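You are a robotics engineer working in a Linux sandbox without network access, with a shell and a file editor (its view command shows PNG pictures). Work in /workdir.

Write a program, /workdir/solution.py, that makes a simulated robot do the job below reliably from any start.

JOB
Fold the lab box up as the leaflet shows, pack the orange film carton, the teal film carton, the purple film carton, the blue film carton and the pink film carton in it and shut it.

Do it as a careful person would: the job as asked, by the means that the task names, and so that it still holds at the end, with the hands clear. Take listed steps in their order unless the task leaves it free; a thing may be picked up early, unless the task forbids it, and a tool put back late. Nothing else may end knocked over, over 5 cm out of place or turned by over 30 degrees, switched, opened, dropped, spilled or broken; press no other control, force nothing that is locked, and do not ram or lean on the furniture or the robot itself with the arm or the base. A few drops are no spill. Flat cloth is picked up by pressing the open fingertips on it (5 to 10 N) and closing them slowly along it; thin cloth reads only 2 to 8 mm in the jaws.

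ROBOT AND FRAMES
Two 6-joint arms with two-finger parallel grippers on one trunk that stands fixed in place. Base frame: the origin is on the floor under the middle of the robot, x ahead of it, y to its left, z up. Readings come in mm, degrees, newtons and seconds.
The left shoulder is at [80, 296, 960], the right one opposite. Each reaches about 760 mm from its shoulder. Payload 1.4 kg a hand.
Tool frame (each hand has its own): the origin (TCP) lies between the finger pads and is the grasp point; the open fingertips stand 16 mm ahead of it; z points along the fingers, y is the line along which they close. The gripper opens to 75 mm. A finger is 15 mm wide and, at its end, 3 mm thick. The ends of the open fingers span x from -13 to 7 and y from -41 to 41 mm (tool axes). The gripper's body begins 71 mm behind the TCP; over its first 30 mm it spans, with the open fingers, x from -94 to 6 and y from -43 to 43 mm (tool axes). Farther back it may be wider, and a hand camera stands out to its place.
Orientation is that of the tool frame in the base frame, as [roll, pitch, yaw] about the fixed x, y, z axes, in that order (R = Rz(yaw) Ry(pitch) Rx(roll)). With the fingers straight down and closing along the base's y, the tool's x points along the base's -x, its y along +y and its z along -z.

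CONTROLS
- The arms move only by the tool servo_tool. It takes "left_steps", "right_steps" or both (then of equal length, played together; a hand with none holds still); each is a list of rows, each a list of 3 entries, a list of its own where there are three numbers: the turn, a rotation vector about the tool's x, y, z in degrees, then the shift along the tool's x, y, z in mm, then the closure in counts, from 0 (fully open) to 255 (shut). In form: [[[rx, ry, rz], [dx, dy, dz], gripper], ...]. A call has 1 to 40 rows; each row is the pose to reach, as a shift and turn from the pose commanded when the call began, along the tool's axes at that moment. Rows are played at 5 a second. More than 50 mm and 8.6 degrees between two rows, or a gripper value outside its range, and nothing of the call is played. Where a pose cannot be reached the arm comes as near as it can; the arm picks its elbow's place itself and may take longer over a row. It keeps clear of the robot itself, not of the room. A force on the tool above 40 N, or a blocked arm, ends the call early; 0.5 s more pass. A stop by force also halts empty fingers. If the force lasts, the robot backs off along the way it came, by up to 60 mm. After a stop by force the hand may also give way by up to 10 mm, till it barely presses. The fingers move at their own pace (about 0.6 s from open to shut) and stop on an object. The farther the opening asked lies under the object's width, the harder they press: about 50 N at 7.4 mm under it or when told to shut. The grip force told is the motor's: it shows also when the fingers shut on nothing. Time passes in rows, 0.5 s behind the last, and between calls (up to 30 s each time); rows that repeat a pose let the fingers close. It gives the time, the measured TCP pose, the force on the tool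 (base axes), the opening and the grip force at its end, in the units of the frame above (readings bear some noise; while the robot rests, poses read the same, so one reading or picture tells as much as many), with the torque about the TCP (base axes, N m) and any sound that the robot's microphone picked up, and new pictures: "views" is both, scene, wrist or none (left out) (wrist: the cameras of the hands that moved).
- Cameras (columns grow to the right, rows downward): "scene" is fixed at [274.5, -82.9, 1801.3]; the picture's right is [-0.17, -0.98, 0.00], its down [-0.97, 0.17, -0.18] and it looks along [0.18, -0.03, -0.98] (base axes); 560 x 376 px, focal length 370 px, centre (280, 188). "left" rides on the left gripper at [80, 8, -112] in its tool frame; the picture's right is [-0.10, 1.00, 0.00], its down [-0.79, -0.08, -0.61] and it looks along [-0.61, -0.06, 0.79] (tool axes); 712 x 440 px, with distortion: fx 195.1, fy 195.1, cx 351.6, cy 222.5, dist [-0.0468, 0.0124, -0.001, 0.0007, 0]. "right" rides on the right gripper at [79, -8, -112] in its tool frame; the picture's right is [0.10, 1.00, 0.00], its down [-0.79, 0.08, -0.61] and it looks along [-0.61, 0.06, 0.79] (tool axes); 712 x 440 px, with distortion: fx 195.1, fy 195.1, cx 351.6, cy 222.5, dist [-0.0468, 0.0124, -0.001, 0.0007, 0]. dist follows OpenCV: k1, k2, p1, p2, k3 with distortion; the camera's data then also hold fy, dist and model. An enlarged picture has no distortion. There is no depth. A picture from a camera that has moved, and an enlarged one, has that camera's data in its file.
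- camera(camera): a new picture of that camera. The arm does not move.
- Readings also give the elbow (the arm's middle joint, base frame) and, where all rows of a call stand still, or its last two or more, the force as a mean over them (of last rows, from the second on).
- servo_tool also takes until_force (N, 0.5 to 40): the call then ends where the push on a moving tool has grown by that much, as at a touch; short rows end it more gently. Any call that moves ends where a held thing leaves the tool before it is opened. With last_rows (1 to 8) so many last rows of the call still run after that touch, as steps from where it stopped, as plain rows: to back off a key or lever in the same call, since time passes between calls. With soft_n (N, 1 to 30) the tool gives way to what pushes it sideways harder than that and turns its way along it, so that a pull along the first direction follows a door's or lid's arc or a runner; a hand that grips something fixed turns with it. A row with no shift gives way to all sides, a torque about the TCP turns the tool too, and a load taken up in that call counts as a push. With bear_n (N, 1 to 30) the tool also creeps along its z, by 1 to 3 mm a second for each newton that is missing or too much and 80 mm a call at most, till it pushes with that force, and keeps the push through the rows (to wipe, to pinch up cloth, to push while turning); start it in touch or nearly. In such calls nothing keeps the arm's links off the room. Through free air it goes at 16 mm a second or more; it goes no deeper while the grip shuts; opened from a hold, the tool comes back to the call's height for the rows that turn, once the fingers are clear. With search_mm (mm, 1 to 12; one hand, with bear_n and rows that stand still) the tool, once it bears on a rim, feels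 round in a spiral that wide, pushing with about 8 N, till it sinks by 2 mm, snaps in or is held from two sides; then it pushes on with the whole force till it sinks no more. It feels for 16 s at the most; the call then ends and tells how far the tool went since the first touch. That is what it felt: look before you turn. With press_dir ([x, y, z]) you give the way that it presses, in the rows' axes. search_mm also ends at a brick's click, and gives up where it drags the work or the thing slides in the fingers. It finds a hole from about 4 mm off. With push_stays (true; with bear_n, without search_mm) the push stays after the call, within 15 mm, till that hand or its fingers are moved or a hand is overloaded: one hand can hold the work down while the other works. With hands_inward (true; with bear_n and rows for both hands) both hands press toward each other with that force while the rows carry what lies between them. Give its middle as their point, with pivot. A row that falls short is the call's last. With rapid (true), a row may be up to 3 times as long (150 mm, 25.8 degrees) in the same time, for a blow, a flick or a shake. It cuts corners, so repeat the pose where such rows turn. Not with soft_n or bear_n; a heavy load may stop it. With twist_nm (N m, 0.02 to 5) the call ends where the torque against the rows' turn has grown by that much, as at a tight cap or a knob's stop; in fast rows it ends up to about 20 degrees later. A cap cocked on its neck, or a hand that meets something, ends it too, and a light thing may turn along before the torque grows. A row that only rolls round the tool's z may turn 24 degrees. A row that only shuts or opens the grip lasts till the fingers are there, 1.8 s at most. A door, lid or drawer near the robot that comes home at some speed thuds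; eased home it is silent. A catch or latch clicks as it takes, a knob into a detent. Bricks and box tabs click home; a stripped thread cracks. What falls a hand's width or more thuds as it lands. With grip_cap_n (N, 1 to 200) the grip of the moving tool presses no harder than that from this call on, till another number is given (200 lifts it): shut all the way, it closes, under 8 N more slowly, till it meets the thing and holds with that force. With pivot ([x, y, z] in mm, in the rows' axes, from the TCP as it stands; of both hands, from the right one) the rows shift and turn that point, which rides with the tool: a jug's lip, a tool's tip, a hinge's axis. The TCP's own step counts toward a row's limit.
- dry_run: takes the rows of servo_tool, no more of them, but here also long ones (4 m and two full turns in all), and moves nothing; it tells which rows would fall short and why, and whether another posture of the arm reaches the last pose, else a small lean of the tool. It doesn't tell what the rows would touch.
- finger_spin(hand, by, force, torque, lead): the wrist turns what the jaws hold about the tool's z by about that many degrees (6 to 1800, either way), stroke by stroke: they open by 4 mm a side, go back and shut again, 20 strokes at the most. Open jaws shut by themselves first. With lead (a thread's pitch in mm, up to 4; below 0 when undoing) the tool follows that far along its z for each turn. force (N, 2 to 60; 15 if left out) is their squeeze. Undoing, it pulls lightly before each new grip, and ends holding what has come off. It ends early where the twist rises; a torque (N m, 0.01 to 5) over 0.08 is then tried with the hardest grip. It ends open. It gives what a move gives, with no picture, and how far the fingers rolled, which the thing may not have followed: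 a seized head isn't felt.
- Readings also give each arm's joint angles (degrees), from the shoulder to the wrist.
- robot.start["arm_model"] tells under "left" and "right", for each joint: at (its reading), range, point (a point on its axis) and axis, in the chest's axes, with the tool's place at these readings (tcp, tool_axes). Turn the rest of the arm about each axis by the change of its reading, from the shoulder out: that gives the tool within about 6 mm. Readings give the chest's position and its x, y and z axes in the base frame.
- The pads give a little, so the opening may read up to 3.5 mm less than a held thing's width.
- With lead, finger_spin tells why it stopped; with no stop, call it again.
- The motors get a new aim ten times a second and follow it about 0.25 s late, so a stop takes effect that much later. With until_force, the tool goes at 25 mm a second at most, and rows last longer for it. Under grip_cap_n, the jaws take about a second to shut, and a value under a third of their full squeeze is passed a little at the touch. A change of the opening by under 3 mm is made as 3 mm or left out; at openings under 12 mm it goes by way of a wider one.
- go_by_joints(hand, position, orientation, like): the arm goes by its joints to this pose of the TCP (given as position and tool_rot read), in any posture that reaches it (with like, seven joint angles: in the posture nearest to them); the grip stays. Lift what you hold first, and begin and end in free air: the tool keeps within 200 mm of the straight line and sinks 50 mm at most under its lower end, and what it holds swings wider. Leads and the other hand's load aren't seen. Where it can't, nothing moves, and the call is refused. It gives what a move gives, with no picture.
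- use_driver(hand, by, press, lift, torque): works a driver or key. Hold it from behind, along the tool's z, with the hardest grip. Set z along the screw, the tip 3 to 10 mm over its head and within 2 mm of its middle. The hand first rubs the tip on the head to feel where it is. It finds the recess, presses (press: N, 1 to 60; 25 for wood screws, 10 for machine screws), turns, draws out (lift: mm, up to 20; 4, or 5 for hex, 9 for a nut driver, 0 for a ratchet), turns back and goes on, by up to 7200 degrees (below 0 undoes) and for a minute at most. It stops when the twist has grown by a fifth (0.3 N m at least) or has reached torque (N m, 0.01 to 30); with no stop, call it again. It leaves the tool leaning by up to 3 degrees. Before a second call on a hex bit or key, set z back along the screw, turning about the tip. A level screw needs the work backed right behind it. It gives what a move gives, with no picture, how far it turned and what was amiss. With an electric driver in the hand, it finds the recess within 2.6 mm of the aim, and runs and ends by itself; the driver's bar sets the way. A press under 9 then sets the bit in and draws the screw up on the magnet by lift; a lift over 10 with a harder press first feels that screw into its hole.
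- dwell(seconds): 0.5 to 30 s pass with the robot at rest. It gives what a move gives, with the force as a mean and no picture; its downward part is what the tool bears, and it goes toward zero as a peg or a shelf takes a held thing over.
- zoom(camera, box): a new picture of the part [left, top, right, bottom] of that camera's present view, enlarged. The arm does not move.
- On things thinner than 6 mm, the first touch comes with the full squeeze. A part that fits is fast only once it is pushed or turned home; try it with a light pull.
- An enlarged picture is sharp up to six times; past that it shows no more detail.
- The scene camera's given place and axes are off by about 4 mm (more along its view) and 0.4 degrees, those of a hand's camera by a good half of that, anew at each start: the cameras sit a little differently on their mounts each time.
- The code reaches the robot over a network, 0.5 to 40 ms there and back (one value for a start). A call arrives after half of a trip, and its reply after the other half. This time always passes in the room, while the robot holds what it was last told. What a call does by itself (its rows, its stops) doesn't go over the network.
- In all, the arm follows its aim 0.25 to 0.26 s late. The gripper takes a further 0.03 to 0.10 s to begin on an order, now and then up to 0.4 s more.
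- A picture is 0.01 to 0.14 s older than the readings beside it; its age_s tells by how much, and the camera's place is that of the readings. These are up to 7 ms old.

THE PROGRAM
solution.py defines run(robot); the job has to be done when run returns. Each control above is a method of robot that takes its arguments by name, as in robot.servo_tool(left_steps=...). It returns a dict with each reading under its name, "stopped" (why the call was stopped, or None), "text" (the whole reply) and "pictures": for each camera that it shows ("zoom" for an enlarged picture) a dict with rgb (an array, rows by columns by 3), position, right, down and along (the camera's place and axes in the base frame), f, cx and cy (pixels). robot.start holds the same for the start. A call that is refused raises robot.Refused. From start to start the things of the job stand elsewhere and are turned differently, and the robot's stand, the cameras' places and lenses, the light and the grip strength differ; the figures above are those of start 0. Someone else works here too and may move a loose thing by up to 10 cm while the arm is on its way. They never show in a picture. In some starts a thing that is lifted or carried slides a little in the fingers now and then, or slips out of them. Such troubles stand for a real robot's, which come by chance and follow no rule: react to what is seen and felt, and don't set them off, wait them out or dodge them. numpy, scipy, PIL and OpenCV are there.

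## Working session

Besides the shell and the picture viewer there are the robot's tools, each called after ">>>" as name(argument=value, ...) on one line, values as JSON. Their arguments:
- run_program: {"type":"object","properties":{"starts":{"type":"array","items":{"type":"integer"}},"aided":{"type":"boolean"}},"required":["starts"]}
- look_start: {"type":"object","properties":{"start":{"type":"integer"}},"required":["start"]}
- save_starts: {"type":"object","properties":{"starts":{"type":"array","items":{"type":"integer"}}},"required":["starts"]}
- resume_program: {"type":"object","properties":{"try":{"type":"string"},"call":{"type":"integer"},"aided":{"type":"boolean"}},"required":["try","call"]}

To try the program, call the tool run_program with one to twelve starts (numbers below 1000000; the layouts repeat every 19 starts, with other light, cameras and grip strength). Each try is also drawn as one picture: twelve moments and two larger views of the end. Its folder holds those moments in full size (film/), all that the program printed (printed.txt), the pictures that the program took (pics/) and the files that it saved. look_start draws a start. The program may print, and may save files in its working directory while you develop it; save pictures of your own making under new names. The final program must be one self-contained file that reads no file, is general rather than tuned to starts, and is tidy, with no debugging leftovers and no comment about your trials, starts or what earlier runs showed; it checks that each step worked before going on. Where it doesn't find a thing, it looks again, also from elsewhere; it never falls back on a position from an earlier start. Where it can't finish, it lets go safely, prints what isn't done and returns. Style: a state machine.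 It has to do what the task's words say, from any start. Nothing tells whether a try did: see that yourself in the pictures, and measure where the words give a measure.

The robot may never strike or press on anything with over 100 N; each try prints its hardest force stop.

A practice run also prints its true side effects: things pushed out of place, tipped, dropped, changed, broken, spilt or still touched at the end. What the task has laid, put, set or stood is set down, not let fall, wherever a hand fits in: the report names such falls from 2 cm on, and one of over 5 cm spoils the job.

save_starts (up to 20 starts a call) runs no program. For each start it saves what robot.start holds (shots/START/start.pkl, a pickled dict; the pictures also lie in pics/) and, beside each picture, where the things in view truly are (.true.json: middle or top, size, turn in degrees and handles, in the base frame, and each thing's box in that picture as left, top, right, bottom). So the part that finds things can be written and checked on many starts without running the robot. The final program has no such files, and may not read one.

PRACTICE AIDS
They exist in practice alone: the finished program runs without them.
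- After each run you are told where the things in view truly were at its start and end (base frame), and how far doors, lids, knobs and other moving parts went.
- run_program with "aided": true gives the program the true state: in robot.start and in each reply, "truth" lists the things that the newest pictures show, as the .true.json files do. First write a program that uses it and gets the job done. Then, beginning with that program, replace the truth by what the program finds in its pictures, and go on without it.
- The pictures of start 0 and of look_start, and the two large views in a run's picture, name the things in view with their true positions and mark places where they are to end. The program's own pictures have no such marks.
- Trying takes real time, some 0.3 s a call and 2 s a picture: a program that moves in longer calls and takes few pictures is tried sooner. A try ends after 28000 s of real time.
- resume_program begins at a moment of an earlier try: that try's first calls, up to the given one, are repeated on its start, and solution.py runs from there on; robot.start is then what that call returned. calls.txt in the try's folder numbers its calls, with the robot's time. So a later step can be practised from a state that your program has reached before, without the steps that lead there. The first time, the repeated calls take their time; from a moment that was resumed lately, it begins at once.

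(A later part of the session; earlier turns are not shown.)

```bash
cd /workdir && sed -n 520,1020p solution.py
```

```text
        return max(trials, key=lambda trial: self.score(trial, "lid" in ranges))


# ---------------------------------------------------------------- moving the soft arms

STIFFNESS = np.array([80, 80, 80, 10, 10, 10.0])          # N m per radian
STICTION = np.array([0.42, 1.05, 0.78, 0.6, 0.62, 0.6])   # degrees by which a joint trails its command
SAG = np.array([0, 0.17, 0.11, 0.03, 0, 0])
TIP, TIP_EDGE = (0, 0, 16), (7, 0, 16)   # on the tool: the middle of the fingers' ends, and their edge by the camera
WIDEST = 75


class Trouble(Exception):
    """A step did not go as it should."""


def tilt(hand, lean=0.0, yaw=0.0, pitch=0.0):
    """A turn from straight down, mirrored for the right hand. A lean points the fingers towards
    the other hand's side, a pitch points them ahead."""
    return rot("y", -pitch) @ rot("x", -lean * SIDE[hand]) @ rot("z", yaw * SIDE[hand])


class Aim:
    """Where a hand is to be: its point `at` on `place` of a frame, turned from straight down by `turn`,
    with the fingers at `opening` and that point pushing with `force`."""

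    def __init__(self, frame, place, turn, opening, at=TIP, force=(0, 0, 0)):
        rotation = frame[:3, :3] @ turn @ DOWN
        self.at, self.opening = np.array(at, float), opening
        self.pose = pose(rotation, apply(frame, place) - rotation @ self.at)
        self.force = frame[:3, :3] @ np.array(force, float)

    @staticmethod
    def of(T, opening, at=TIP, force=(0, 0, 0)):
        return Aim(np.eye(4), apply(T, at), T[:3, :3] @ DOWN, opening, at, force)

    def rows_from(self, start, pace):
        way = np.linalg.norm(apply(self.pose, self.at) - apply(start.pose, self.at))
        turn = np.linalg.norm(turn_of(start.pose[:3, :3].T @ self.pose[:3, :3]))
        push = np.abs(self.force - start.force) / (1.5, 1.5, 6)
        return int(np.ceil(max(1, way / pace, turn / min(pace / 2, 8), *push) - 0.01))

    def part_from(self, start, s):
        pivot = shift(*self.at)
        T = blend(start.pose @ pivot, self.pose @ pivot, s) @ inverse(pivot)
        return Aim.of(T, self.opening, (1 - s) * start.at + s * self.at, (1 - s) * start.force + s * self.force)


class Arm:
    def __init__(self, hand, reply):
        self.hand = hand
        self.error = NO_ERROR
        self.heading = np.zeros(6)   # the way each joint last went
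        self.read(reply)
        self.forget_command()
        self.mount = inverse(self.reading) @ Picture(reply["pictures"][hand]).place

    def read(self, reply):
        def get(name):
            return reply[f"{self.hand}_{name}"]
        self.reading = pose(Rotation.from_euler("xyz", get("tool_rot"), degrees=True).as_matrix(), get("position"))
        self.joints = np.delete(get("joint angles"), 2)
        self.joints = self.joints + droop(self.hand, self.joints)
        self.opening, self.grip, self.force = get("opening"), get("grip_force"), np.array(get("contact_force"))

    @property
    def pose(self):
        return forward(self.hand, self.joints, self.error)

    def reaches(self, T, margin=3):
        return joints_for(self.hand, T, self.error)[1] > margin

    def raised(self, T, height):
        """A pose lifted till the fingertips are that high over the table, and drawn in till the arm reaches it."""
        T = shift(0, 0, max(TABLE + height - apply(T, TIP)[2], 0)) @ T
        inward = unit((arm_base(self.hand) - T[:3, 3]) * (1, 1, 0))
        poses = (shift(*(inward * way)) @ T for way in range(0, 200, 4))
        return next((U for U in poses if self.reaches(U, 2)), T)

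    def forget_command(self):
        self.command, self.aim = self.reading, Aim.of(self.pose, self.opening)

    def commands(self, aims):
        """The poses to command so that friction, sag and load leave the hand at these aims."""
        last = self.joints
        for aim in aims:
            q = joints_for(self.hand, aim.pose, self.error)[0]
            self.heading = np.clip(self.heading + (q - last) / 0.03, -1, 1)
            T, points, axes = chain(self.hand, q)
            torque = np.cross(axes, apply(T, aim.at) - points) @ aim.force / 1000
            lead = STICTION * self.heading - SAG - droop(self.hand, q) + np.degrees(torque / STIFFNESS)
            last = q
            yield forward(self.hand, np.clip(q + lead, JOINT_RANGE[:, 0] + 1.5, JOINT_RANGE[:, 1] - 1.5))


class Rig:
    """The robot's controls, in terms of aims."""

    def __init__(self, robot):
        self.robot, self.clicks = robot, 0
        self.arms = {hand: Arm(hand, robot.start) for hand in HANDS}

    def call(self, control, **arguments):
        try:
            reply = getattr(self.robot, control)(**arguments)
        except self.robot.Refused as refusal:
            raise Trouble(f"{control} was refused: {refusal}")
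        if "left_position" in reply:
            self.clicks += sum(line.count("click") for line in reply["text"].splitlines() if line.startswith("heard"))
            for arm in self.arms.values():
                arm.read(reply)
        return reply

    def jump(self, hand, T):
        """Go through free air by the joints. This also sets the commanded pose, which drifts, anew."""
        angles = Rotation.from_matrix(T[:3, :3]).as_euler("xyz", degrees=True)
        reply = self.call("go_by_joints", hand=hand, position=T[:3, 3].tolist(), orientation=angles.tolist())
        self.arms[hand].forget_command()
        if reply["stopped"]:
            raise Trouble(reply["stopped"])
        self.arms[hand].command = T

    def travel(self, hand, aim, height=90):
        """Rise to a height over the table, swing across and come down on an aim in free air."""
        arm = self.arms[hand]
        start, end = (arm.raised(a.pose, height) for a in (arm.aim, aim))
        first, last = (joints_for(hand, T, arm.error)[0] for T in (start, end))
        count = int(np.linalg.norm(last - first) / 6) + 2
        swing = [forward(hand, q, arm.error) for q in np.linspace(first, last, count)]
        if arm.aim.force.any():
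            self.move(hand, Aim.of(arm.aim.pose, arm.aim.opening))
        self.move(hand, Aim.of(start, arm.aim.opening), *[Aim.of(T, aim.opening) for T in swing[1:]], aim, pace=30)
        self.jump(hand, arm.command)
        arm.aim = aim

    def rest(self, hand, height=90):
        aim = Aim(np.eye(4), (320, 300 * SIDE[hand], TABLE + 190), np.eye(3), 40)
        if not np.allclose(aim.pose, self.arms[hand].aim.pose, atol=0.5):
            self.travel(hand, aim, height)

    def set_jaws(self, hand, opening, rows=4, **options):
        aim = self.arms[hand].aim
        self.move(hand, *[Aim.of(aim.pose, opening, aim.at, aim.force)] * rows, **options)

    def move(self, hand, *aims, pace=25, **options):
        self.move_together({hand: aims}, pace, **options)

    def persist(self, hand, aims, pace=4, **options):
        """A panel that snaps away from a finger stops both arms; then both take their work up again."""
        other = other_hand(hand)
        paths, again = {hand: aims}, {hand: aims[-1:] * 4, other: [self.arms[other].aim] * 4}
        for tries_left in range(5, -1, -1):
            try:
                return self.move_together(paths, pace, **options)
            except Trouble as trouble:
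                if not tries_left or paths is again and "left the tool" not in str(trouble):
                    raise
                paths, pace = again, 4

    def move_together(self, paths, pace=25, **options):
        """Lead hands through equally many aims, by at most `pace` mm a row."""
        dense, last = {hand: [] for hand in paths}, {hand: self.arms[hand].aim for hand in paths}
        for aims in zip(*paths.values()):
            count = max(aim.rows_from(last[hand], pace) for hand, aim in zip(paths, aims))
            for hand, aim in zip(paths, aims):
                dense[hand] += [aim.part_from(last[hand], (k + 1) / count) for k in range(count)]
                last[hand] = aim
        poses = {hand: [self.arms[hand].command, *self.arms[hand].commands(dense[hand])] for hand in paths}
        rows = []
        for k, aims in enumerate(zip(*dense.values())):
            steps = [inverse(p[k]) @ p[k + 1] for p in poses.values()]
            count = 1 + int(max(max(np.linalg.norm(D[:3, 3]) / 48, np.linalg.norm(turn_of(D[:3, :3])) / 8.4)
                                for D in steps))
            rows += [{hand: (blend(poses[hand][k], poses[hand][k + 1], (i + 1) / count), aim)
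                      for hand, aim in zip(paths, aims)} for i in range(count)]
        for first in range(0, len(rows), 40):
            self.play(rows[first:first + 40], options)

    def play(self, rows, options):
        steps = {}
        for hand in rows[0]:
            origin = inverse(self.arms[hand].command)
            steps[hand + "_steps"] = [
                [turn_of((origin @ T)[:3, :3]).tolist(), (origin @ T)[:3, 3].tolist(),
                 int(np.clip(round(255 * (1 - aim.opening / WIDEST)), 0, 255))]
                for T, aim in (row[hand] for row in rows)]
        reply = self.call("servo_tool", **steps, **options)
        for hand, (T, aim) in rows[-1].items():
            self.arms[hand].command, self.arms[hand].aim = T, aim
        if reply["stopped"]:
            for arm in self.arms.values():
                arm.forget_command()
            raise Trouble(reply["stopped"])
        for hand, (T, aim) in rows[-1].items():
            if f"{hand} hand out of reach" in reply["text"]:
                self.arms[hand].forget_command()
                if distance(self.arms[hand].pose, aim.pose) > 20:
                    raise Trouble("a pose was out of reach")

    def wait(self, seconds):
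        self.call("dwell", seconds=seconds)

    def picture(self, camera):
        return Picture(self.call("camera", camera=camera)["pictures"][camera])


# ---------------------------------------------------------------- top views of the table

CELL = 4.0
GRID = np.dstack(np.broadcast_arrays(*np.meshgrid(np.arange(100, 760, CELL), np.arange(-520, 560, CELL)), TABLE))


def top_view(view, state):
    """For each cell of the table's grid: its pixel in a view, and whether the view shows it."""
    camera = view.camera(state)
    pixels = view.picture.project(apply(inverse(camera), GRID))
    shown = view.picture.holds(pixels) & (unit(GRID - camera[:3, 3])[..., 2] < -0.3)
    shown[shown] = first_hit(view.hands(state), camera[:3, 3], GRID[shown]) > 1
    return pixels, shown


def footprint(shapes, corner=GRID[0, 0], size=GRID.shape[:2]):
    """The cells under the convex hulls of sets of points."""
    cells = np.zeros(size, np.uint8)
    for points in shapes:
        cv2.fillConvexPoly(cells, cv2.convexHull(np.int32(np.round((np.array(points)[:, :2] - corner[:2]) / CELL))), 1)
    return cells > 0


def widened(cells, margin):
    return cv2.distanceTransform(np.uint8(~cells), cv2.DIST_L2, 5) <= margin / CELL


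def seek_box(view, state, yaws):
    """x, y and yaw at which the box best covers the warm colours of a top view."""
    pixels, shown = top_view(view, state)
    warmth, eye = sample(view.features[..., 0].copy(), pixels), view.camera(state)[:3, 3]
    card = np.float32(shown * (np.clip((warmth - np.percentile(warmth[shown], 25)) / 0.12, 0, 1) - 0.5))
    found, trial = [], state.copy()
    for yaw in yaws:
        trial[PLACE][2] = yaw
        shadows = [eye + (corners - eye) * (TABLE - eye[2]) / np.minimum(corners[:, 2:] - eye[2], -20)
                   for corners in panel_corners(trial)]
        shape = footprint(shadows, state[PLACE] - 100 * CELL, (201, 201))
        pattern = np.float32(shape - 2.0 * (widened(shape, 24) & ~widened(shape, 5)))
        match = cv2.filter2D(card, -1, pattern, borderType=cv2.BORDER_CONSTANT)
        found.append((match.max(), *GRID.reshape(-1, 3)[match.argmax(), :2], yaw))
    return max(found)[1:]


class TableMap:
    """Where the table's top is free, and points on what else stands there, such as the boards at its back."""

    BOARD_SLOPE = np.tan(np.radians(62))

    def __init__(self, views, blank, cartons):
        """`blank` and `cartons` list the corners of what is known to lie on the table."""
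        contrast, count = np.zeros((2, *GRID.shape[:2]))
        solids = np.array([solid(corners, 9) for corners in cartons])
        for view, state in views:
            pixels, shown = top_view(view, state)
            shown[shown] = first_hit(solids, view.camera(state)[:3, 3], GRID[shown]) > 1
            shown = ~widened(~shown | footprint(blank), 12)
            light = np.log(sample(cv2.GaussianBlur(view.picture.rgb, (0, 0), 0.8), pixels) + 8)
            contrast += shown * cv2.morphologyEx(light, cv2.MORPH_GRADIENT, np.ones((3, 3))).max(-1)
            count += shown
        self.seen, self.edges = count > 0, contrast > 0.11 * count
        x, y = GRID[..., 0], GRID[..., 1]
        rightmost = np.vstack(cartons)[:, 1].min()
        off_right, off_near = self.past_line(-y, x - 500, 250, -rightmost - 15), self.past_line(-x, y, 300, -300)
        off = (y < rightmost if off_right is None else off_right > 0) | (x < 250 if off_near is None else off_near > 0)
        self.top, heights = ~off, np.zeros_like(x)
        for middle in range(-300, 450, 60):
            past = self.past_line(x, y - middle, 120, 530)
            if past is not None:
                board = (past > 0) & (np.abs(y - middle) < 120)
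                gap = widened(footprint(cartons) & (past > 5 * CELL), 20).any(1)
                foot = binary_opening((self.edges & (np.abs(past - CELL) < 2 * CELL)).any(1) & ~gap,
                                      np.ones(9))[:, None]
                off, heights = off | board, np.maximum(heights, board * foot * (past - CELL) * self.BOARD_SLOPE)
        clutter = (contrast > 0.4 * count + 0.2) & ~widened(off, 20) & ~widened(footprint(blank + cartons), 35)
        self.free = ~widened(off, 6) & ~widened(clutter, 24) & ~widened(~self.seen & (y > 330), 10) & (x > 245)
        heights = np.maximum(heights, 70 * ~widened(~clutter, 12))
        self.obstacles = np.dstack([x, y, TABLE + heights])[::2, ::2][((heights > 0) & (heights < 330))[::2, ::2]]

    def past_line(self, outward, along, span, start):
        """How far each cell lies past the first straight edge that runs across `outward`; None without one."""
        lines = []
        for slope in np.linspace(-0.12, 0.12, 17):
            past = outward + slope * along - start
            cells = self.seen & (np.abs(along) < span) & (past > 0)
            steps = np.int32(past[cells] / CELL)
            shares = np.bincount(steps, self.edges[cells]) / np.maximum(np.bincount(steps), span / CELL)
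            lines += [(step - 10 * shares[step], slope, step) for step in np.flatnonzero(shares > 0.75)]
        if not lines:
            return None
        _, slope, step = min(lines)
        return outward + slope * along - start - step * CELL


# ---------------------------------------------------------------- keeping track of the box

PLAY_SPREAD = np.array([0.15, 0.15, 0.2, 0.4, 0.4, 0.4])


def usual_errors(hand):
    """Mean and covariance of an arm's lasting errors. They turn the hand by some degrees,
    but at the arm's home they hardly shift it."""
    T, points, axes = chain(hand, joints_for(hand, pose(DOWN, (350, 300 * SIDE[hand], 950)))[0])
    mixing = np.eye(9)
    mixing[6:, :6] = -np.radians(np.cross(axes, T[:3, 3] - points)).T
    mixing = mixing * (0.5, 0.5, 0.7, 3, 3, 3, 2, 1.5, 2.5)
    return np.array([0, -1, 0.7, -0.6, 0, 0, 3, 0, 0]), mixing @ mixing.T


class Sight:
    """What is known of the box and of the arms' errors: a Kalman filter on the hand cameras' pictures."""

    def __init__(self, rig):
        self.rig = rig
        self.state = np.zeros(ANGLES.stop)
        spreads = np.r_[NO_ERROR, PLAY_SPREAD, NO_ERROR, PLAY_SPREAD, 99, 99, 30, [0.05] * len(PANELS)]
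        self.covariance = np.diag(spreads ** 2)
        for hand, part in OFFSET.items():
            self.state[part], self.covariance[part, part] = usual_errors(hand)
        self.postures = {hand: arm.joints for hand, arm in rig.arms.items()}
        self.locked = {}   # the angles of the creases that the tabs hold

    @property
    def box(self):
        return on_table(*self.state[PLACE])

    @property
    def angles(self):
        return dict(zip(PANELS, self.state[ANGLES]))

    def doubt(self, part, spread):
        index = np.arange(ANGLES.stop)[part]
        self.covariance[index, index] += np.square(spread)

    def expect(self, angles, spread=3.0):
        for name, angle in angles.items():
            self.state[ANGLE[name]] = angle
            self.covariance[ANGLE[name]] = self.covariance[:, ANGLE[name]] = 0
            self.doubt(ANGLE[name], spread)

    def view(self, hand):
        """Take a picture. What was learnt about the play in another posture fades, and folded creases creep."""
        view = BoxView(self.rig.picture(hand), hand, self.rig.arms)
        joints, play = self.rig.arms[hand].joints, PLAY[hand]
        kept = 0.85 * np.exp(-np.linalg.norm(joints - self.postures[hand]) / 60)
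        self.postures[hand] = joints
        self.state[play] *= kept
        self.covariance[play] *= kept
        self.covariance[:, play] *= kept
        self.doubt(play, PLAY_SPREAD * np.sqrt(1 - kept ** 2))
        self.doubt(ANGLES, 1.0 * (np.abs(self.state[ANGLES]) > 8))
        self.expect(self.locked, 0.7)
        return view

    def fit(self, view, prior, moved, loose):
        """First the panels whose angles are known, then each loose one, then all together."""
        covariance = self.covariance.copy()
        covariance[PLACE, PLACE] += np.diag([moved, moved, moved / 3]) ** 2
        weight, firm = np.linalg.inv(covariance), ~CARRIES[[PANEL_NAMES.index(name) for name in loose]].any(0)
        unsure = moved > 9 or covariance.diagonal()[OFFSET[view.hand]][:6].max() > 0.6
        state = view.refine(prior, prior, weight, (30, 18) * bool(unsure) + (9, 4.5, 2.5), firm)[0]
        for ranges in [loose] if "lid" in loose else [{name: loose[name]} for name in loose]:
            state = view.sweep(state, ranges)
        state, information = view.refine(state, prior, weight, (2.5, 1.5))
        return (*view.agreement(state), state, information)

    def look(self, hand, loose=None, moved=3.0, turned_by=30, pushed=(0,)):
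        """Fit the box to a new picture. `loose` gives the range of each crease that was worked on, `moved` how far
        the box may have gone, `pushed` guesses at its shift in y. If it is not about there, it is sought all over
        the table. Returns the view, or None if it does not show the box."""
        view, loose = self.view(hand), loose or {}
        for name, (low, high) in loose.items():
            self.expect({name: (low + high) / 2}, (high - low) / 2)
        guesses = np.repeat([self.state], len(pushed), axis=0)
        guesses[:, PLACE.start + 1] += pushed
        fits = [max((self.fit(view, guess, moved, loose) for guess in guesses),
                    key=lambda fit: view.score(fit[2], True))]
        if fits[0][0] < 0.7:
            elsewhere = self.state.copy()
            elsewhere[PLACE] = seek_box(view, elsewhere, elsewhere[PLACE][2] + np.arange(-turned_by, turned_by + 1, 5))
            fits.append(self.fit(view, elsewhere, 60, loose))
        share, count, state, information = max(fits, key=lambda fit: fit[0])
        self.last = view, state
        if share < 0.55 or count < 20:
            return None
        self.state, self.covariance = state, np.linalg.inv(information)
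        self.rig.arms[hand].error = state[OFFSET[hand]] + 0.6 * np.r_[state[PLAY[hand]], 0, 0, 0]
        return view

    def redone(self, view, state):
        """An earlier fit of the box at rest, with the arm's errors changed to agree with the box's known place."""
        camera = self.box @ inverse(on_table(*state[PLACE])) @ view.camera(state)
        state = self.state.copy()
        state[PLAY[view.hand]] = (joints_for(view.hand, camera @ inverse(view.mount), state[OFFSET[view.hand]])[0]
                                  - view.postures[view.hand][0])
        return state


# ---------------------------------------------------------------- finding the cartons

LONG, SHORT = (75.0, 28.0, 28.0), (58.0, 37.0, 37.0)
# name: size, hue, tolerance of the hue, least saturation
CARTONS = {"orange": (LONG, 17, 10, 0.5), "teal": (LONG, 180, 22, 0.3), "purple": (LONG, 272, 26, 0.28),
           "blue": (SHORT, 222, 14, 0.42), "pink": (SHORT, 336, 22, 0.29)}
CUBE = np.array([(x, y, z) for x in (-0.5, 0.5) for y in (-0.5, 0.5) for z in (0, 1)])
TOP = np.array(list(product(np.linspace(-0.5, 0.5, 13), np.linspace(-0.5, 0.5, 6), [1])))
COMPASS = np.array([rot("z", angle)[:2, 0] for angle in range(0, 360, 10)])


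def colour_mask(picture, name, leniency=1):
    _, hue, tolerance, saturation = CARTONS[name]
    hsv = cv2.cvtColor(cv2.GaussianBlur(picture.rgb, (0, 0), 0.8), cv2.COLOR_RGB2HSV)
    return np.uint8((np.abs(wrap(hsv[..., 0] - hue)) < tolerance * leniency) & (hsv[..., 1] > saturation / leniency)
                    & (hsv[..., 1] * hsv[..., 2] > 5 / leniency))


def shows_top(picture, camera, name, T):
    """Whether a picture has a carton's colour where its top would be at T."""
    return sample(colour_mask(picture, name),
                  picture.project(apply(inverse(camera) @ T, TOP * CARTONS[name][0]))).mean() > 0.25


def outlines(mask):
    """The outlines of the largest patches, the smallest first."""
    mask = cv2.morphologyEx(cv2.morphologyEx(mask, cv2.MORPH_CLOSE, np.ones((3, 3))), cv2.MORPH_OPEN, np.ones((3, 3)))
    contours = sorted(cv2.findContours(mask, cv2.RETR_EXTERNAL, cv2.CHAIN_APPROX_NONE)[0], key=cv2.contourArea)
    return [contour[:, 0] for contour in contours[-3:] if cv2.contourArea(contour) > 50]


def colour_patches(picture, name):
    """For the largest patches of a carton's colour: the middle, and shapes, each of which tells how far the patch
    reaches all round the compass. As a carton tints the shadows beside it and pales in glare, the first shape is
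    followed by some without the patch's dull parts and one with the pale parts next to it."""
    mask, patches = colour_mask(picture, name), []
    chroma = np.ptp(cv2.GaussianBlur(picture.rgb, (0, 0), 0.8), axis=2)
    pale = outlines(colour_mask(picture, name, 1.6))
    for outline in outlines(mask):
        patch = cv2.fillPoly(np.zeros_like(mask), [outline], 1) & mask
        cores = [outlines(patch & (chroma > share * np.percentile(chroma[patch > 0], 90))) for share in (0.25, 0.4)]
        around = [part for part in pale if cv2.pointPolygonTest(part, outline[0].tolist(), False) >= 0]
        plain, *others = [(np.vstack(parts) @ COMPASS.T).max(0) + 0.8 for parts in ([outline], *cores, around) if parts]
        patches.append((outline.mean(0), [plain] + [shape for shape in others if np.abs(shape - plain).max() > 2]))
    return patches


def overhang(picture, camera, name, T, reaches):
    """By how many pixels a carton at T would stand out beyond a patch."""
    corners = picture.project(apply(inverse(camera) @ T, CUBE * CARTONS[name][0]))
    return (corners @ COMPASS.T).max(0) - reaches


def likeness(excess, reaches):
    """From 0 to 1. A carton may be partly hidden or in glare, but it cannot be smaller than its patch."""
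    tolerance = 0.8 + 0.05 * reaches.mean()
    return np.exp(-(excess / tolerance) ** 2).mean() * np.exp(-(min(excess.min(), 0) / (3 * tolerance)) ** 2)


def fit_carton(picture, camera, name, shapes, placed, guesses, stiffness=0.0):
    """Likeness and numbers of the best pose placed(numbers). The stiffness draws the numbers to zero."""
    def fit_to(reaches):
        def misfit(numbers):
            excess = overhang(picture, camera, name, placed(numbers), reaches)
            return np.r_[np.where(excess < 0, excess, np.sqrt(np.log1p(excess ** 2))), numbers * stiffness]

        best = min((least_squares(misfit, guess, max_nfev=25, ftol=1e-3) for guess in guesses),
                   key=lambda fit: fit.cost).x
        return likeness(overhang(picture, camera, name, placed(best), reaches), reaches), best

    plain = fit_to(shapes[0])
    others = map(fit_to, shapes[1:] if plain[0] < 0.75 else ())
    return max((fit for fit in others if fit[0] > max(plain[0] + 0.15, 0.55)), key=lambda fit: fit[0], default=plain)


def sightings(picture, camera, name):
    """Likeness and pose for each patch, taken as that carton on the table. The camera's height may be a little off."""
    found = []
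    for middle, shapes in colour_patches(picture, name):
        ray = camera[:3, :3] @ picture.rays(middle)[0]
        way = (TABLE + CARTONS[name][0][2] / 2 - camera[2, 3]) / min(ray[2], -0.01)
        x, y, _ = camera[:3, 3] + way * ray
        if way < 650:
            like, numbers = fit_carton(picture, camera, name, shapes, lambda p: shift(0, 0, p[3]) @ on_table(*p[:3]),
                                       [(x, y, yaw, 0.1) for yaw in range(-80, 90, 30)], (0, 0, 0, 0.3))
            found.append((like, on_table(*numbers[:3])))
    return found


def find_carton(views, name):
    """The pose on which several (picture, camera) agree best, or None."""
    found = [sighting for picture, camera in views for sighting in sightings(picture, camera, name)]
    support = [like + sum(other ** 2 for other, U in found if distance(T, U) < 12) for like, T in found]
    return found[np.argmax(support)][1] if max(support, default=0) > 0.9 else None


# ---------------------------------------------------------------- folding
```

```bash
cd /workdir && sed -n 1020,1425p solution.py
```

```text
# ---------------------------------------------------------------- folding

OVER_LID = 190   # a height at which the hands pass over the raised lid
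LIFTED = 30      # the angle from which a fingertip fits under a panel


class PanelGrip:
    """A hand that straddles a flat panel: the inner fingertip by its crease, the outer one at its edge.
    The frame stands on the table under the crease, with x towards the edge. A lean is towards -x."""

    PRESS = 25

    def __init__(self, rig, hand, frame, length, yaw):
        self.rig, self.hand, self.frame, self.length, self.yaw = rig, hand, frame, length, yaw
        self.arm, self.x = rig.arms[hand], -8.0

    def aim(self, lean, opening, press=0, up=0, width=None):
        at = (0, np.sign(self.yaw) * ((width or opening) / 2 + 1.5), TIP[2])
        return Aim(self.frame, (self.x, 0, CARD + up), rot("y", -lean) @ rot("z", self.yaw),
                   opening, at, (0, 0, -press))

    def move(self, *aims, **options):
        self.rig.move(self.hand, *aims, **options)

    def stroke(self, angle):
        """Pinch the panel, which rests at `angle`, and roll over the inner tip: the outer one lifts the edge."""
        span, lean = self.length * np.cos(np.radians(angle + 6)), -3 if angle < 5 else -1.5
        wide, opening = span + 16, span + 1
        self.rig.travel(self.hand, self.aim(-3, wide, up=self.length))
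        self.move(self.aim(-3, wide, up=8), self.aim(-3, wide, 4, up=-2), self.aim(-3, wide, 10),
                  self.aim(lean, wide, self.PRESS), pace=7)
        self.x = -6.0
        try:
            self.rig.persist(self.hand, [self.aim(lean, opening + gap, self.PRESS) for gap in (10.5, 7, 3.5, 0, 0)])
            if self.arm.grip < (9 if angle < 7 else 20):
                opening -= 3.2
                self.rig.persist(self.hand, [self.aim(lean + 1, opening, self.PRESS)] * 2)
            for lean, seconds in ((15, 3), (24, 7)) if angle < 7 else ((22, 3), (35, 8)):
                self.move(self.aim(lean, opening, self.PRESS, width=span), pace=2.4)
                self.rig.wait(seconds)
            self.move(self.aim(lean, opening + 5, 6))
        except Trouble:
            lean = np.degrees(np.arcsin((inverse(self.frame) @ self.arm.pose)[0, 2]))
        self.move(self.aim(lean, span + 12), self.aim(lean, wide, up=12), self.aim(0, wide, up=12))


def about(angle, below, above):
    return angle - below, angle + above


class Folder:
    """The moves that fold the box. Places are in the box's frame."""

    # For each hand: where it looks from, as place, lean and yaw.
    VIEWS = {"left": {"tray": ((0, 100, 90), 15, -90), "near side": ((-50, 70, 85), 20, -15),
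                      "far side": ((75, 90, 85), 15, -95),
                      "front": ((40, 150, 80), 30, 0), "inner": ((40, 160, 80), 30, 0), "lid": ((0, 20, 110), 25, -40),
                      "flap": ((-35, 138, 60), 50, 0)},
             "right": {"tray": ((0, -100, 90), 15, -90), "near side": ((-50, -70, 85), 20, -15),
                       "far side": ((60, -90, 85), 15, -95),
                       "near wing": ((-45, -240, 80), 25, -15), "far wing": ((65, -230, 85), 20, -95),
                       "flap": ((30, -290, 70), 35, 0)}}
    # For each panel that is lifted off the table: its length, the place along the crease and the hand's yaw.
    FLAT = {"side": (47.7, 0, -90), "wing": (39.1, -212, 90), "flap": (39.1, -10, 0), "inner": (45.2, -12, 0)}
    # For each panel that is laid over: the place along the crease, the hand's lean, yaw and pitch, and its last push.
    LAYING = {"far side": (-15, 20, 65, 0, 13), "near side": (-33, 24, -90, -2, 9), "flap": (-10, 20, 0, 0, 4),
              "near wing": (-212, 20, 62, 0, 6), "far wing": (-212, 20, 50, 0, 6)}

    def __init__(self, rig, sight):
        self.rig, self.sight, self.lid_bent = rig, sight, False

    def angle(self, name):
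        return self.sight.angles[name]

    def aim(self, hand, place, lean=0, yaw=0, opening=0, at=TIP, force=(0, 0, 0), pitch=0):
        return Aim(self.sight.box, place, tilt(hand, lean, yaw, pitch), opening, at, force)

    def crease(self, name, along):
        _, point, axis, _ = PANELS[name]
        outward = np.degrees(np.arctan2(axis[0], -axis[1]))
        return self.sight.box @ pose(rot("z", outward), (*(point + along * np.abs(axis)), 0)), outward

    def inspect(self, hand, view, loose=None, moved=3.0):
        """Look at the box; if that fails, again from farther off."""
        place, lean, yaw = self.VIEWS[hand][view]
        for up, turn in ((0, 0), (40, 25), (90, 0)):
            self.rig.travel(hand, self.aim(hand, np.add(place, (0, 0, up)), lean, yaw + turn))
            if self.sight.look(hand, loose, moved):
                return
        raise Trouble("the box is not to be seen")

    def hold(self, hand, place, lean, yaw, force=20):
        """Pin the box to the table with shut fingers."""
        def above(up, press=0):
            return self.aim(hand, np.add(place, (0, 0, up)), lean, yaw, force=(0, 0, -press))

        self.rig.travel(hand, above(70))
        self.sight.look(hand)
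        self.rig.move(hand, above(70), above(12), pace=15)
        self.rig.move(hand, above(-2, 4), above(0, force), above(0, force), pace=6)

    def slide(self, x, y, tolerance=7):
        """Slide the blank over the table under two fingertips. Returns False if it no longer lay where it had been."""
        rig, goal, along = self.rig, on_table(x, y), {"left": 95, "right": -115}

        def finger(hand, s, up=0, press=0, pull=0):
            spot = (np.clip(330 - apply(start, (0, along[hand], 0))[0], 10, 75), along[hand], 1 + up)
            way = unit(apply(goal, spot) - apply(start, spot) + 1e-6)
            return Aim(np.eye(4), apply(blend(start, goal, s), spot) + 3 * s * way, tilt(hand, 20, -70), 0,
                       force=pull * way - (0, 0, press))

        for _ in range(10):
            start = self.sight.box
            if np.abs((start - goal)[:2, 3]).max() < tolerance and abs(yaw_of(start)) < tolerance / 1.6:
                return True
            for hand in sorted(HANDS, key=lambda hand: abs(rig.arms[hand].pose[1, 3] - start[1, 3])):
                rig.travel(hand, finger(hand, 0, 60))
            self.sight.look("left")
            if np.linalg.norm((self.sight.box - start)[:2, 3]) > 15:
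                return False
            rig.move_together({hand: [finger(hand, 0, 12), finger(hand, 0, 0, 6),
                                      *[finger(hand, s, 0, 7, 4) for s in (0, 0.25, 0.5, 0.75, 1, 1)],
                                      finger(hand, 1, 0, 6), finger(hand, 1, 30)] for hand in HANDS}, pace=6)
            self.sight.state[PLACE] = x, y, 0
            rig.rest("right")
            self.inspect("left", "front", moved=25)
        raise Trouble("the blank does not slide")

    def carry(self, x, y):
        """Move the tray by its front wall."""
        def grip(frame, z, opening):
            return Aim(frame, (0, 73, z), np.eye(3), opening)

        goal = on_table(x, y)
        self.rig.rest("right")
        for _ in range(4):
            self.inspect("left", "front", moved=6)
            box = self.sight.box
            if np.linalg.norm((box - goal)[:2, 3]) < 9 and abs(yaw_of(box)) < 3:
                return
            self.rig.travel("left", grip(box, 70, 35))
            self.rig.move("left", grip(box, 15, 35), *[grip(box, 15, 0)] * 7, pace=12, grip_cap_n=18)
            self.rig.move("left", grip(box, 17, 0), grip(goal, 17, 0), grip(goal, 15, 0), pace=8)
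            self.sight.state[PLACE] = x, y, 0
            self.rig.set_jaws("left", 35, grip_cap_n=200)
        raise Trouble("the tray could not be moved")

    def lift(self, hand, name, least=LIFTED):
        """Work a flat panel up, stroke by stroke, till a fingertip fits under it."""
        length, along, yaw = self.FLAT[name.split()[-1]]
        for _ in range(8):
            if self.angle(name) > least:
                return
            frame, outward = self.crease(name, along)
            PanelGrip(self.rig, hand, frame, length, wrap(yaw - outward)).stroke(max(self.angle(name), 0))
            self.inspect(hand, name, {name: (0, self.angle(name) + 30)})
        raise Trouble(f"the {name} does not come up")

    def lay_over(self, name, top):
        """Get the right hand under a lifted panel and lay it over to `top` degrees for a while."""
        length, (along, *posture, press) = self.FLAT[name.split()[-1]][0], self.LAYING[name]
        frame, outward = self.crease(name, along)
        turn = rot("z", -outward) @ tilt("right", *posture)

        def low(x, z, push=0):
            return Aim(frame, (x, 0, z), turn, 0, force=(-push, 0, 0))

        def on(angle, push=0, up=0):
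            place = rot("y", -angle) @ (length - 10, 0, -1.5) + (4 * np.sin(np.radians(angle)), 0, 1.5 + up)
            return Aim(frame, place, turn, 0, force=rot("y", -angle) @ (0, 0, push))

        edge = length * np.cos(np.radians(min(self.angle(name), 80)))
        self.rig.travel("right", low(edge + 20, 60))
        way_in = [low(edge + 20, 8), low(edge + 6, 8, 2), low(length * 0.55, 16, 4)]
        if self.angle(name) > 60:   # the finger meets an upright panel nearer its edge, with more leverage
            way_in, press = [on(50)], press / 2
        way_over = [on(angle, np.interp(angle, (110, 140), (3, press))) for angle in np.linspace(80, top, 14)]
        try:
            self.rig.move("right", *way_in, *way_over, pace=5)
            self.rig.wait(12)
            self.rig.move("right", on(top - 10), on(top * 0.75), on(top * 0.6, up=3), on(top * 0.45, up=3),
                          on(top * 0.3, up=15), pace=8)
        finally:
            self.inspect("right", name,
                         {name: (self.angle(name) - 10, 115), **{ear: (-45, 4) for ear in carried_by(name)[1:]}})

    def set_crease(self, name, least, top, bend):
        """A crease keeps about two thirds of its fold: bend(name, top) ever farther till it rests at `least`."""
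        for _ in range(4):
            before = self.angle(name)
            if before >= least:
                return
            bend(name, top)
            if self.angle(name) > least - 30:
                top += np.clip((least + 3 - self.angle(name)) / 0.65, 5, 18)
            if least - 6 < self.angle(name) < before + 1:
                return
        if self.angle(name) < least - 6:
            raise Trouble(f"the {name} springs back to {self.angle(name):.0f} degrees")

    def swing_ear(self, name, top):
        """Push an ear round to `top` degrees for a while."""
        side, hand = PANELS[name][0], "left" if "front" in name else "right"
        spot = np.sign(PANELS[name][3][0]) * (110, EAR_Y + 38)

        def on(angle, push=0, up=0):
            ear = panel_poses({side: self.angle(side), name: angle})[name]
            return self.aim(hand, apply(ear, (*spot, 0)) + (0, 0, up), 15, 65, 0, TIP_EDGE, ear[:3, 2] * push)

        first = self.angle(name) - 45
        self.rig.travel(hand, on(first, up=45))
        try:
            self.rig.move(hand, *[on(angle, max(angle, 0) / 60 * (angle > first))
                                  for angle in np.linspace(first, top, 14)], pace=12)
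            self.rig.wait(9)
            self.rig.move(hand, *[on(angle) for angle in np.linspace(top, 40, 8)], pace=15)
        finally:
            self.inspect(hand, "tray", {side: about(self.angle(side), 24, 12), name: (first + 35, 116)})

    def nudge_side(self, name, top):
        """Push a side that has sagged outward a little past upright."""
        def at(x, z=36):
            return self.aim("left", (np.sign(PANELS[name][1][0]) * x, 30, z), 25, 70)

        pushed = at(SIDE_X + 3 - 36 * np.tan(np.radians(min(top, 120) - 90)))
        self.rig.travel("left", at(115, 70))
        self.rig.move("left", at(115), pushed, pushed, at(105), pace=7)
        self.inspect("left", "tray", {name: (60, 105)})

    def roll_front(self):
        """Raise the front wall, fold its inner half over the ears and clasp the two lightly.
        The hand ends tipped aside, which leaves room for the other one."""
        def rolling(y, z, lean, opening, inward, down):
            return self.aim("left", (-55, y, z), lean, 0, opening, (0, -opening / 2, 16), (0, -inward, -down),
                            pitch=np.interp(lean, (0, 28), (24, 5)))

        from_flat = [(192, 2, 45, 0, 0, 1), (165, 2, 45, 0, 1, 1), (146, 35, 45, 0, 1, -1), (124, 66, 35, 0, 2, -1),
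                     (84, 80, 28, 42, 2, 0), (58, 71, 28, 42, 2, 4)]
        z = 54 + 46 * np.sin(np.radians(self.angle("front")))   # at which the lower finger passes under the rim
        sprung_back = [(108, z, 55, 74, 0, 0), (66, z, 55, 74, 1, 0), (38, 93, 50, 74, 2, 0), (44, 76, 36, 54, 2, 2)]
        way = np.array((from_flat if self.angle("front") < 20 else sprung_back) + [
            (47, 54, 24, 42, 0, 8), (46, 36, 12, 40, -1, 8), (50, 24, 0, 32, -2, 6), (58, 24, 0, 22, 0, 4)], float)
        self.rig.travel("left", rolling(*way[0] + (0, 28, 0, 0, 0, -way[0, 5])))
        self.sight.expect({"front": 45, "rim": 30, "inner": 72}, 10)
        for a, b in zip(way, way[1:]):
            count = int(max(np.linalg.norm((b - a)[:2]) / 6, abs(b - a)[3] / 4, 1))
            self.rig.persist("left", [rolling(*point) for point in np.linspace(a, b, count + 1)])
        self.rig.persist("left", [rolling(71, 27, 0, 0, 0, 0)] * 7, grip_cap_n=14)

    def press_tabs(self, clicks):
        """Press on the rim with the right hand till the tabs are heard, which makes more than so many clicks.
        The left one squeezes the wall, which brings the tabs over their slots, and lets go, so that they can sink."""
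        def over(y, z, lean=56, down=0):
            return Aim(self.sight.box, (50, y, z), rot("z", 13) @ tilt("right", lean, 20),
                       0, (-8, -3.5, 16), (0, 0, -down))

        def clasp(opening, cap):
            self.rig.persist("left", [Aim.of(clasping, opening)] * 8, grip_cap_n=cap)

        box, clasping = self.sight.box, self.rig.arms["left"].aim.pose
        self.rig.persist("right", [Aim.of(self.rig.arms["right"].aim.pose, 0),
                                   self.aim("right", (10, -65, 70), 36, -70),
                                   over(-30, 90, 45), over(20, 85)], pace=15)
        self.sight.expect({"front": 90, "rim": 45, "inner": 130, "far front ear": 90, "near front ear": 90})
        if not self.sight.look("right") or distance(self.sight.box, box) > 20:
            self.sight.expect({"front": 0, "rim": 0, "inner": 20}, 5)
            raise Trouble("the box has slid off")
        self.sight.expect({"front": 45, "rim": 30, "inner": 72}, 10)
        for y, lean in ((84, 63), (88, 65), (78, 65), (92, 65), (82, 66)):
            self.rig.persist("right", [over(y, 75), over(y, 62), over(y, 53, down=2), *[over(y, 53, lean, 24)] * 5],
                             pace=6)
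            for _ in range(3):
                clasp(14, 200)
                if self.rig.clicks > clicks:
                    break
                clasp(0, 22)
            self.rig.persist("right", [over(y, 53), over(y, 80)], pace=6)
            if self.rig.clicks > clicks:
                break
        self.rig.persist("right", [over(-30, 100, 45), self.aim("right", (10, -65, 70), 36, -70)], pace=15)
        self.rig.persist("right", [self.aim("right", (-4, -50, z), 33, -90, force=(0, 0, -press))
                                   for z, press in ((60, 0), (1, 0), (3, 15))], pace=8)
        self.rig.persist("left", [Aim.of(self.rig.arms["left"].pose, 50)] * 8, grip_cap_n=200)

    def press_rim(self):
        """Press the tabs fully home, and keep them there till the rim's creases have set."""
        with suppress(Trouble):   # a push that is stopped for its force has been hard enough
            self.hold("left", (0, 60, 46), 45, 0, 33)
            self.rig.wait(20)

    def bend_back_wall(self, name, top):
        """Pinch the near wing, lift the lid by it and stand the back wall up for a while."""
        def wing(back, lid, opening, up=0, push=0):
            frame = self.sight.box @ panel_poses({"back": back, "lid": lid - back})["lid"]
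            x = -76 - 25 * np.cos(np.radians(self.angle("near wing"))) * (up > 0)
            return Aim(frame, (x, -185, 15 + up), tilt("right", 48, -90), opening,
                       force=rot("x", lid - back) @ (0, 0, push))

        back, lid = self.angle(name), self.angle(name) + self.angle("lid")
        self.hold("left", (35, 15, CARD), 38, -45, 28)
        self.rig.travel("right", wing(back, lid, 40, up=55))
        self.rig.move("right", wing(back, lid, 40, up=15), wing(back, lid, 40), *[wing(back, lid, 0)] * 5, pace=10)
        if not 1 < self.rig.arms["right"].opening < 8:
            raise Trouble("the wing was missed")
        self.rig.move("right", *[wing(back, angle, 0) for angle in np.linspace(lid, 60, 7)], pace=8)
        self.rig.move("right", *[wing(angle, 60, 0, push=5) for angle in np.linspace(back, min(top, 100), 7)[1:]],
                      pace=5)
        self.rig.wait(10)
        self.rig.move("right", wing(70, 60, 0), wing(45, 60, 0), pace=6)
        self.rig.rest("left")
        self.rig.move("right", *[wing(45, 60, 24)] * 3, wing(45, 60, 24, up=40), pace=10)
        self.rig.move("right", Aim.of(shift(-35, 0, 0) @ self.rig.arms["right"].aim.pose, 24),
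                      self.aim("right", (-110, -230, 160), 10, -60))
        self.rig.rest("right", OVER_LID)
        self.sight.expect({"lid": 0}, 1)
        self.inspect("left", "lid", {name: (0, 42)})

    def on_lid(self, back, lid, lean, opening, push=0, pull=0, off=0):
        """The right hand with its upper fingertip on the lid; the lower one backs the back wall up."""
        panel = panel_poses({"back": back, "lid": lid})["lid"]
        return self.aim("right", apply(panel, (0, -184.3, -1 - off)), lean, 0, opening, (0, opening / 2 + 1.5, 16),
                        panel[:3, :3] @ (0, -pull, push))

    def see_lid(self, **ranges):
        """The lid's angle, as it would be on an upright back wall."""
        self.sight.expect({"back": 88})
        if not self.sight.look("left", ranges):
            raise Trouble("the lid is not to be seen")
        return self.angle("back") + self.angle("lid") - 90

    def swing_lid(self):
        """Swing the lid up and over. Returns the push that keeps it ajar. Once its crease has been bent,
        the back wall has to be pushed up first, or the wings jam on the ears."""
        def behind(y, z, lean, opening, push):
            return self.aim("right", (0, y, z), lean, 0, opening, (0, -opening / 2, 16), (0, push, 0))

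        self.rig.travel("right", self.aim("right", (0, -310, 100), 50), OVER_LID)
        if self.lid_bent:
            posture, push, first = behind, 1.5, behind(-160, 25, 55, 0, 0)
            way = np.array([(-135, 22, 55, 0, 0), (-100, 30, 55, 0, 2), (-79, 40, 52, 0, 3), (-79, 39, 50, 74, 2)])
        else:
            posture, push, first = self.on_lid, 5, self.on_lid(self.angle("back"), 0, 55, 0, off=15)
            way = np.array([(55, 8, 55, 0, 0, 0), (80, 18, 50, 40, 1, 0), (90, 30, 45, 74, 2, 1),
                            (90, 45, 42, 74, 4, 2)])
        self.rig.move("right", self.aim("right", (0, -275, 55), 55), first, pace=15)
        self.rig.move("right", *[posture(*point) for a, b in zip(way, way[1:]) for point in np.linspace(a, b, 9)],
                      self.on_lid(90, 60, 39, 74, push, 1), pace=4)
        self.lid_bent = True
        return push

    def bring_lid_over(self):
        """Leave the lid ajar under the right hand. Returns the lid angle at which that hand aims."""
        if self.lid_bent:
            self.sight.expect({"back": 45, "lid": 45, "flap": 60}, 10)
        self.hold("left", (0, 68, 49), 45, 0, 18)
        aimed, push = 60, self.swing_lid()
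        self.rig.move("left", self.aim("left", (0, 68, 49), 45), self.aim("left", (0, 72, 62), 45),
                      self.aim("left", (0, 115, 75), 35), pace=10)
        self.rig.travel("left", self.aim("left", *self.VIEWS["left"]["flap"]), 60)
        for _ in range(3):
            missing = 66 - self.see_lid(lid=(30, 85), flap=(55, 75))
            if missing > 22:
                raise Trouble("the lid is stuck")
            if missing < 4:
                break
            aimed += min(0.8 * missing, 8)
            self.rig.move("right", self.on_lid(90, aimed, 39, 74, push, 1), pace=4)
        return aimed

    def tuck_flap(self, aimed):
        """Bend the flap in with a fingertip and lower the lid till the flap is behind the front wall.
        Returns False if the flap is seen outside it."""
        def tip(y, z):
            return self.aim("left", (0, y, z), 25, 0, 50, (0, 25, 16))

        def on_flap(lid, flap, push=0):
            panel = panel_poses({"back": 90, "lid": lid, "flap": flap})["flap"]
            return self.aim("left", apply(panel, (0, -290, -2)), 25, 0, 50, (0, 25, 16), panel[:3, 2] * push)

        self.rig.move("right", self.on_lid(90, aimed, 39, 74), pace=4)
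        lid = self.see_lid(lid=(45, 96), flap=(55, 95))
        if lid > 73:
            return True
        self.rig.move("left", tip(150, 95), tip(120, 125))
        self.rig.move("left", on_flap(lid, 20), on_flap(lid, 45), on_flap(lid, 70), on_flap(lid, 90, 2),
                      on_flap(lid, 115, 4), pace=3)
        for goal in (80, 82, 84, 86):
            self.rig.move_together({"left": [on_flap(goal, 115, 4)],
                                    "right": [self.on_lid(90, aimed + goal - lid, 38, 74, 4, 1)]}, pace=3)
            if self.see_lid(lid=(66, 90), flap=(100, 120)) > 76:
                break
        self.rig.move("left", tip(66, 58), tip(100, 80), self.aim("left", *self.VIEWS["left"]["flap"]), pace=6)
        return self.see_lid(lid=(60, 96), flap=(40, 100)) > 75 and self.angle("flap") > 74

    def press_lid(self):
        self.rig.move("right", self.on_lid(90, 90, 28, 74, 7), pace=3)
        self.rig.wait(10)
        self.rig.move("right", self.on_lid(90, 90, 28, 74), self.on_lid(90, 90, 20, 74, off=10),
                      self.on_lid(90, 90, 20, 74, off=80), pace=5)

    def unhook_flap(self):
        """Run a fingertip up the front wall. If the flap hangs over it, the lid then springs open."""
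        self.rig.travel("left", self.aim("left", (0, 125, 40), 55))
        self.rig.move("left", *[self.aim("left", (0, y, z), 55) for y, z in ((115, 18), (81, 18), (78, 64), (110, 80))],
                      pace=5)
```

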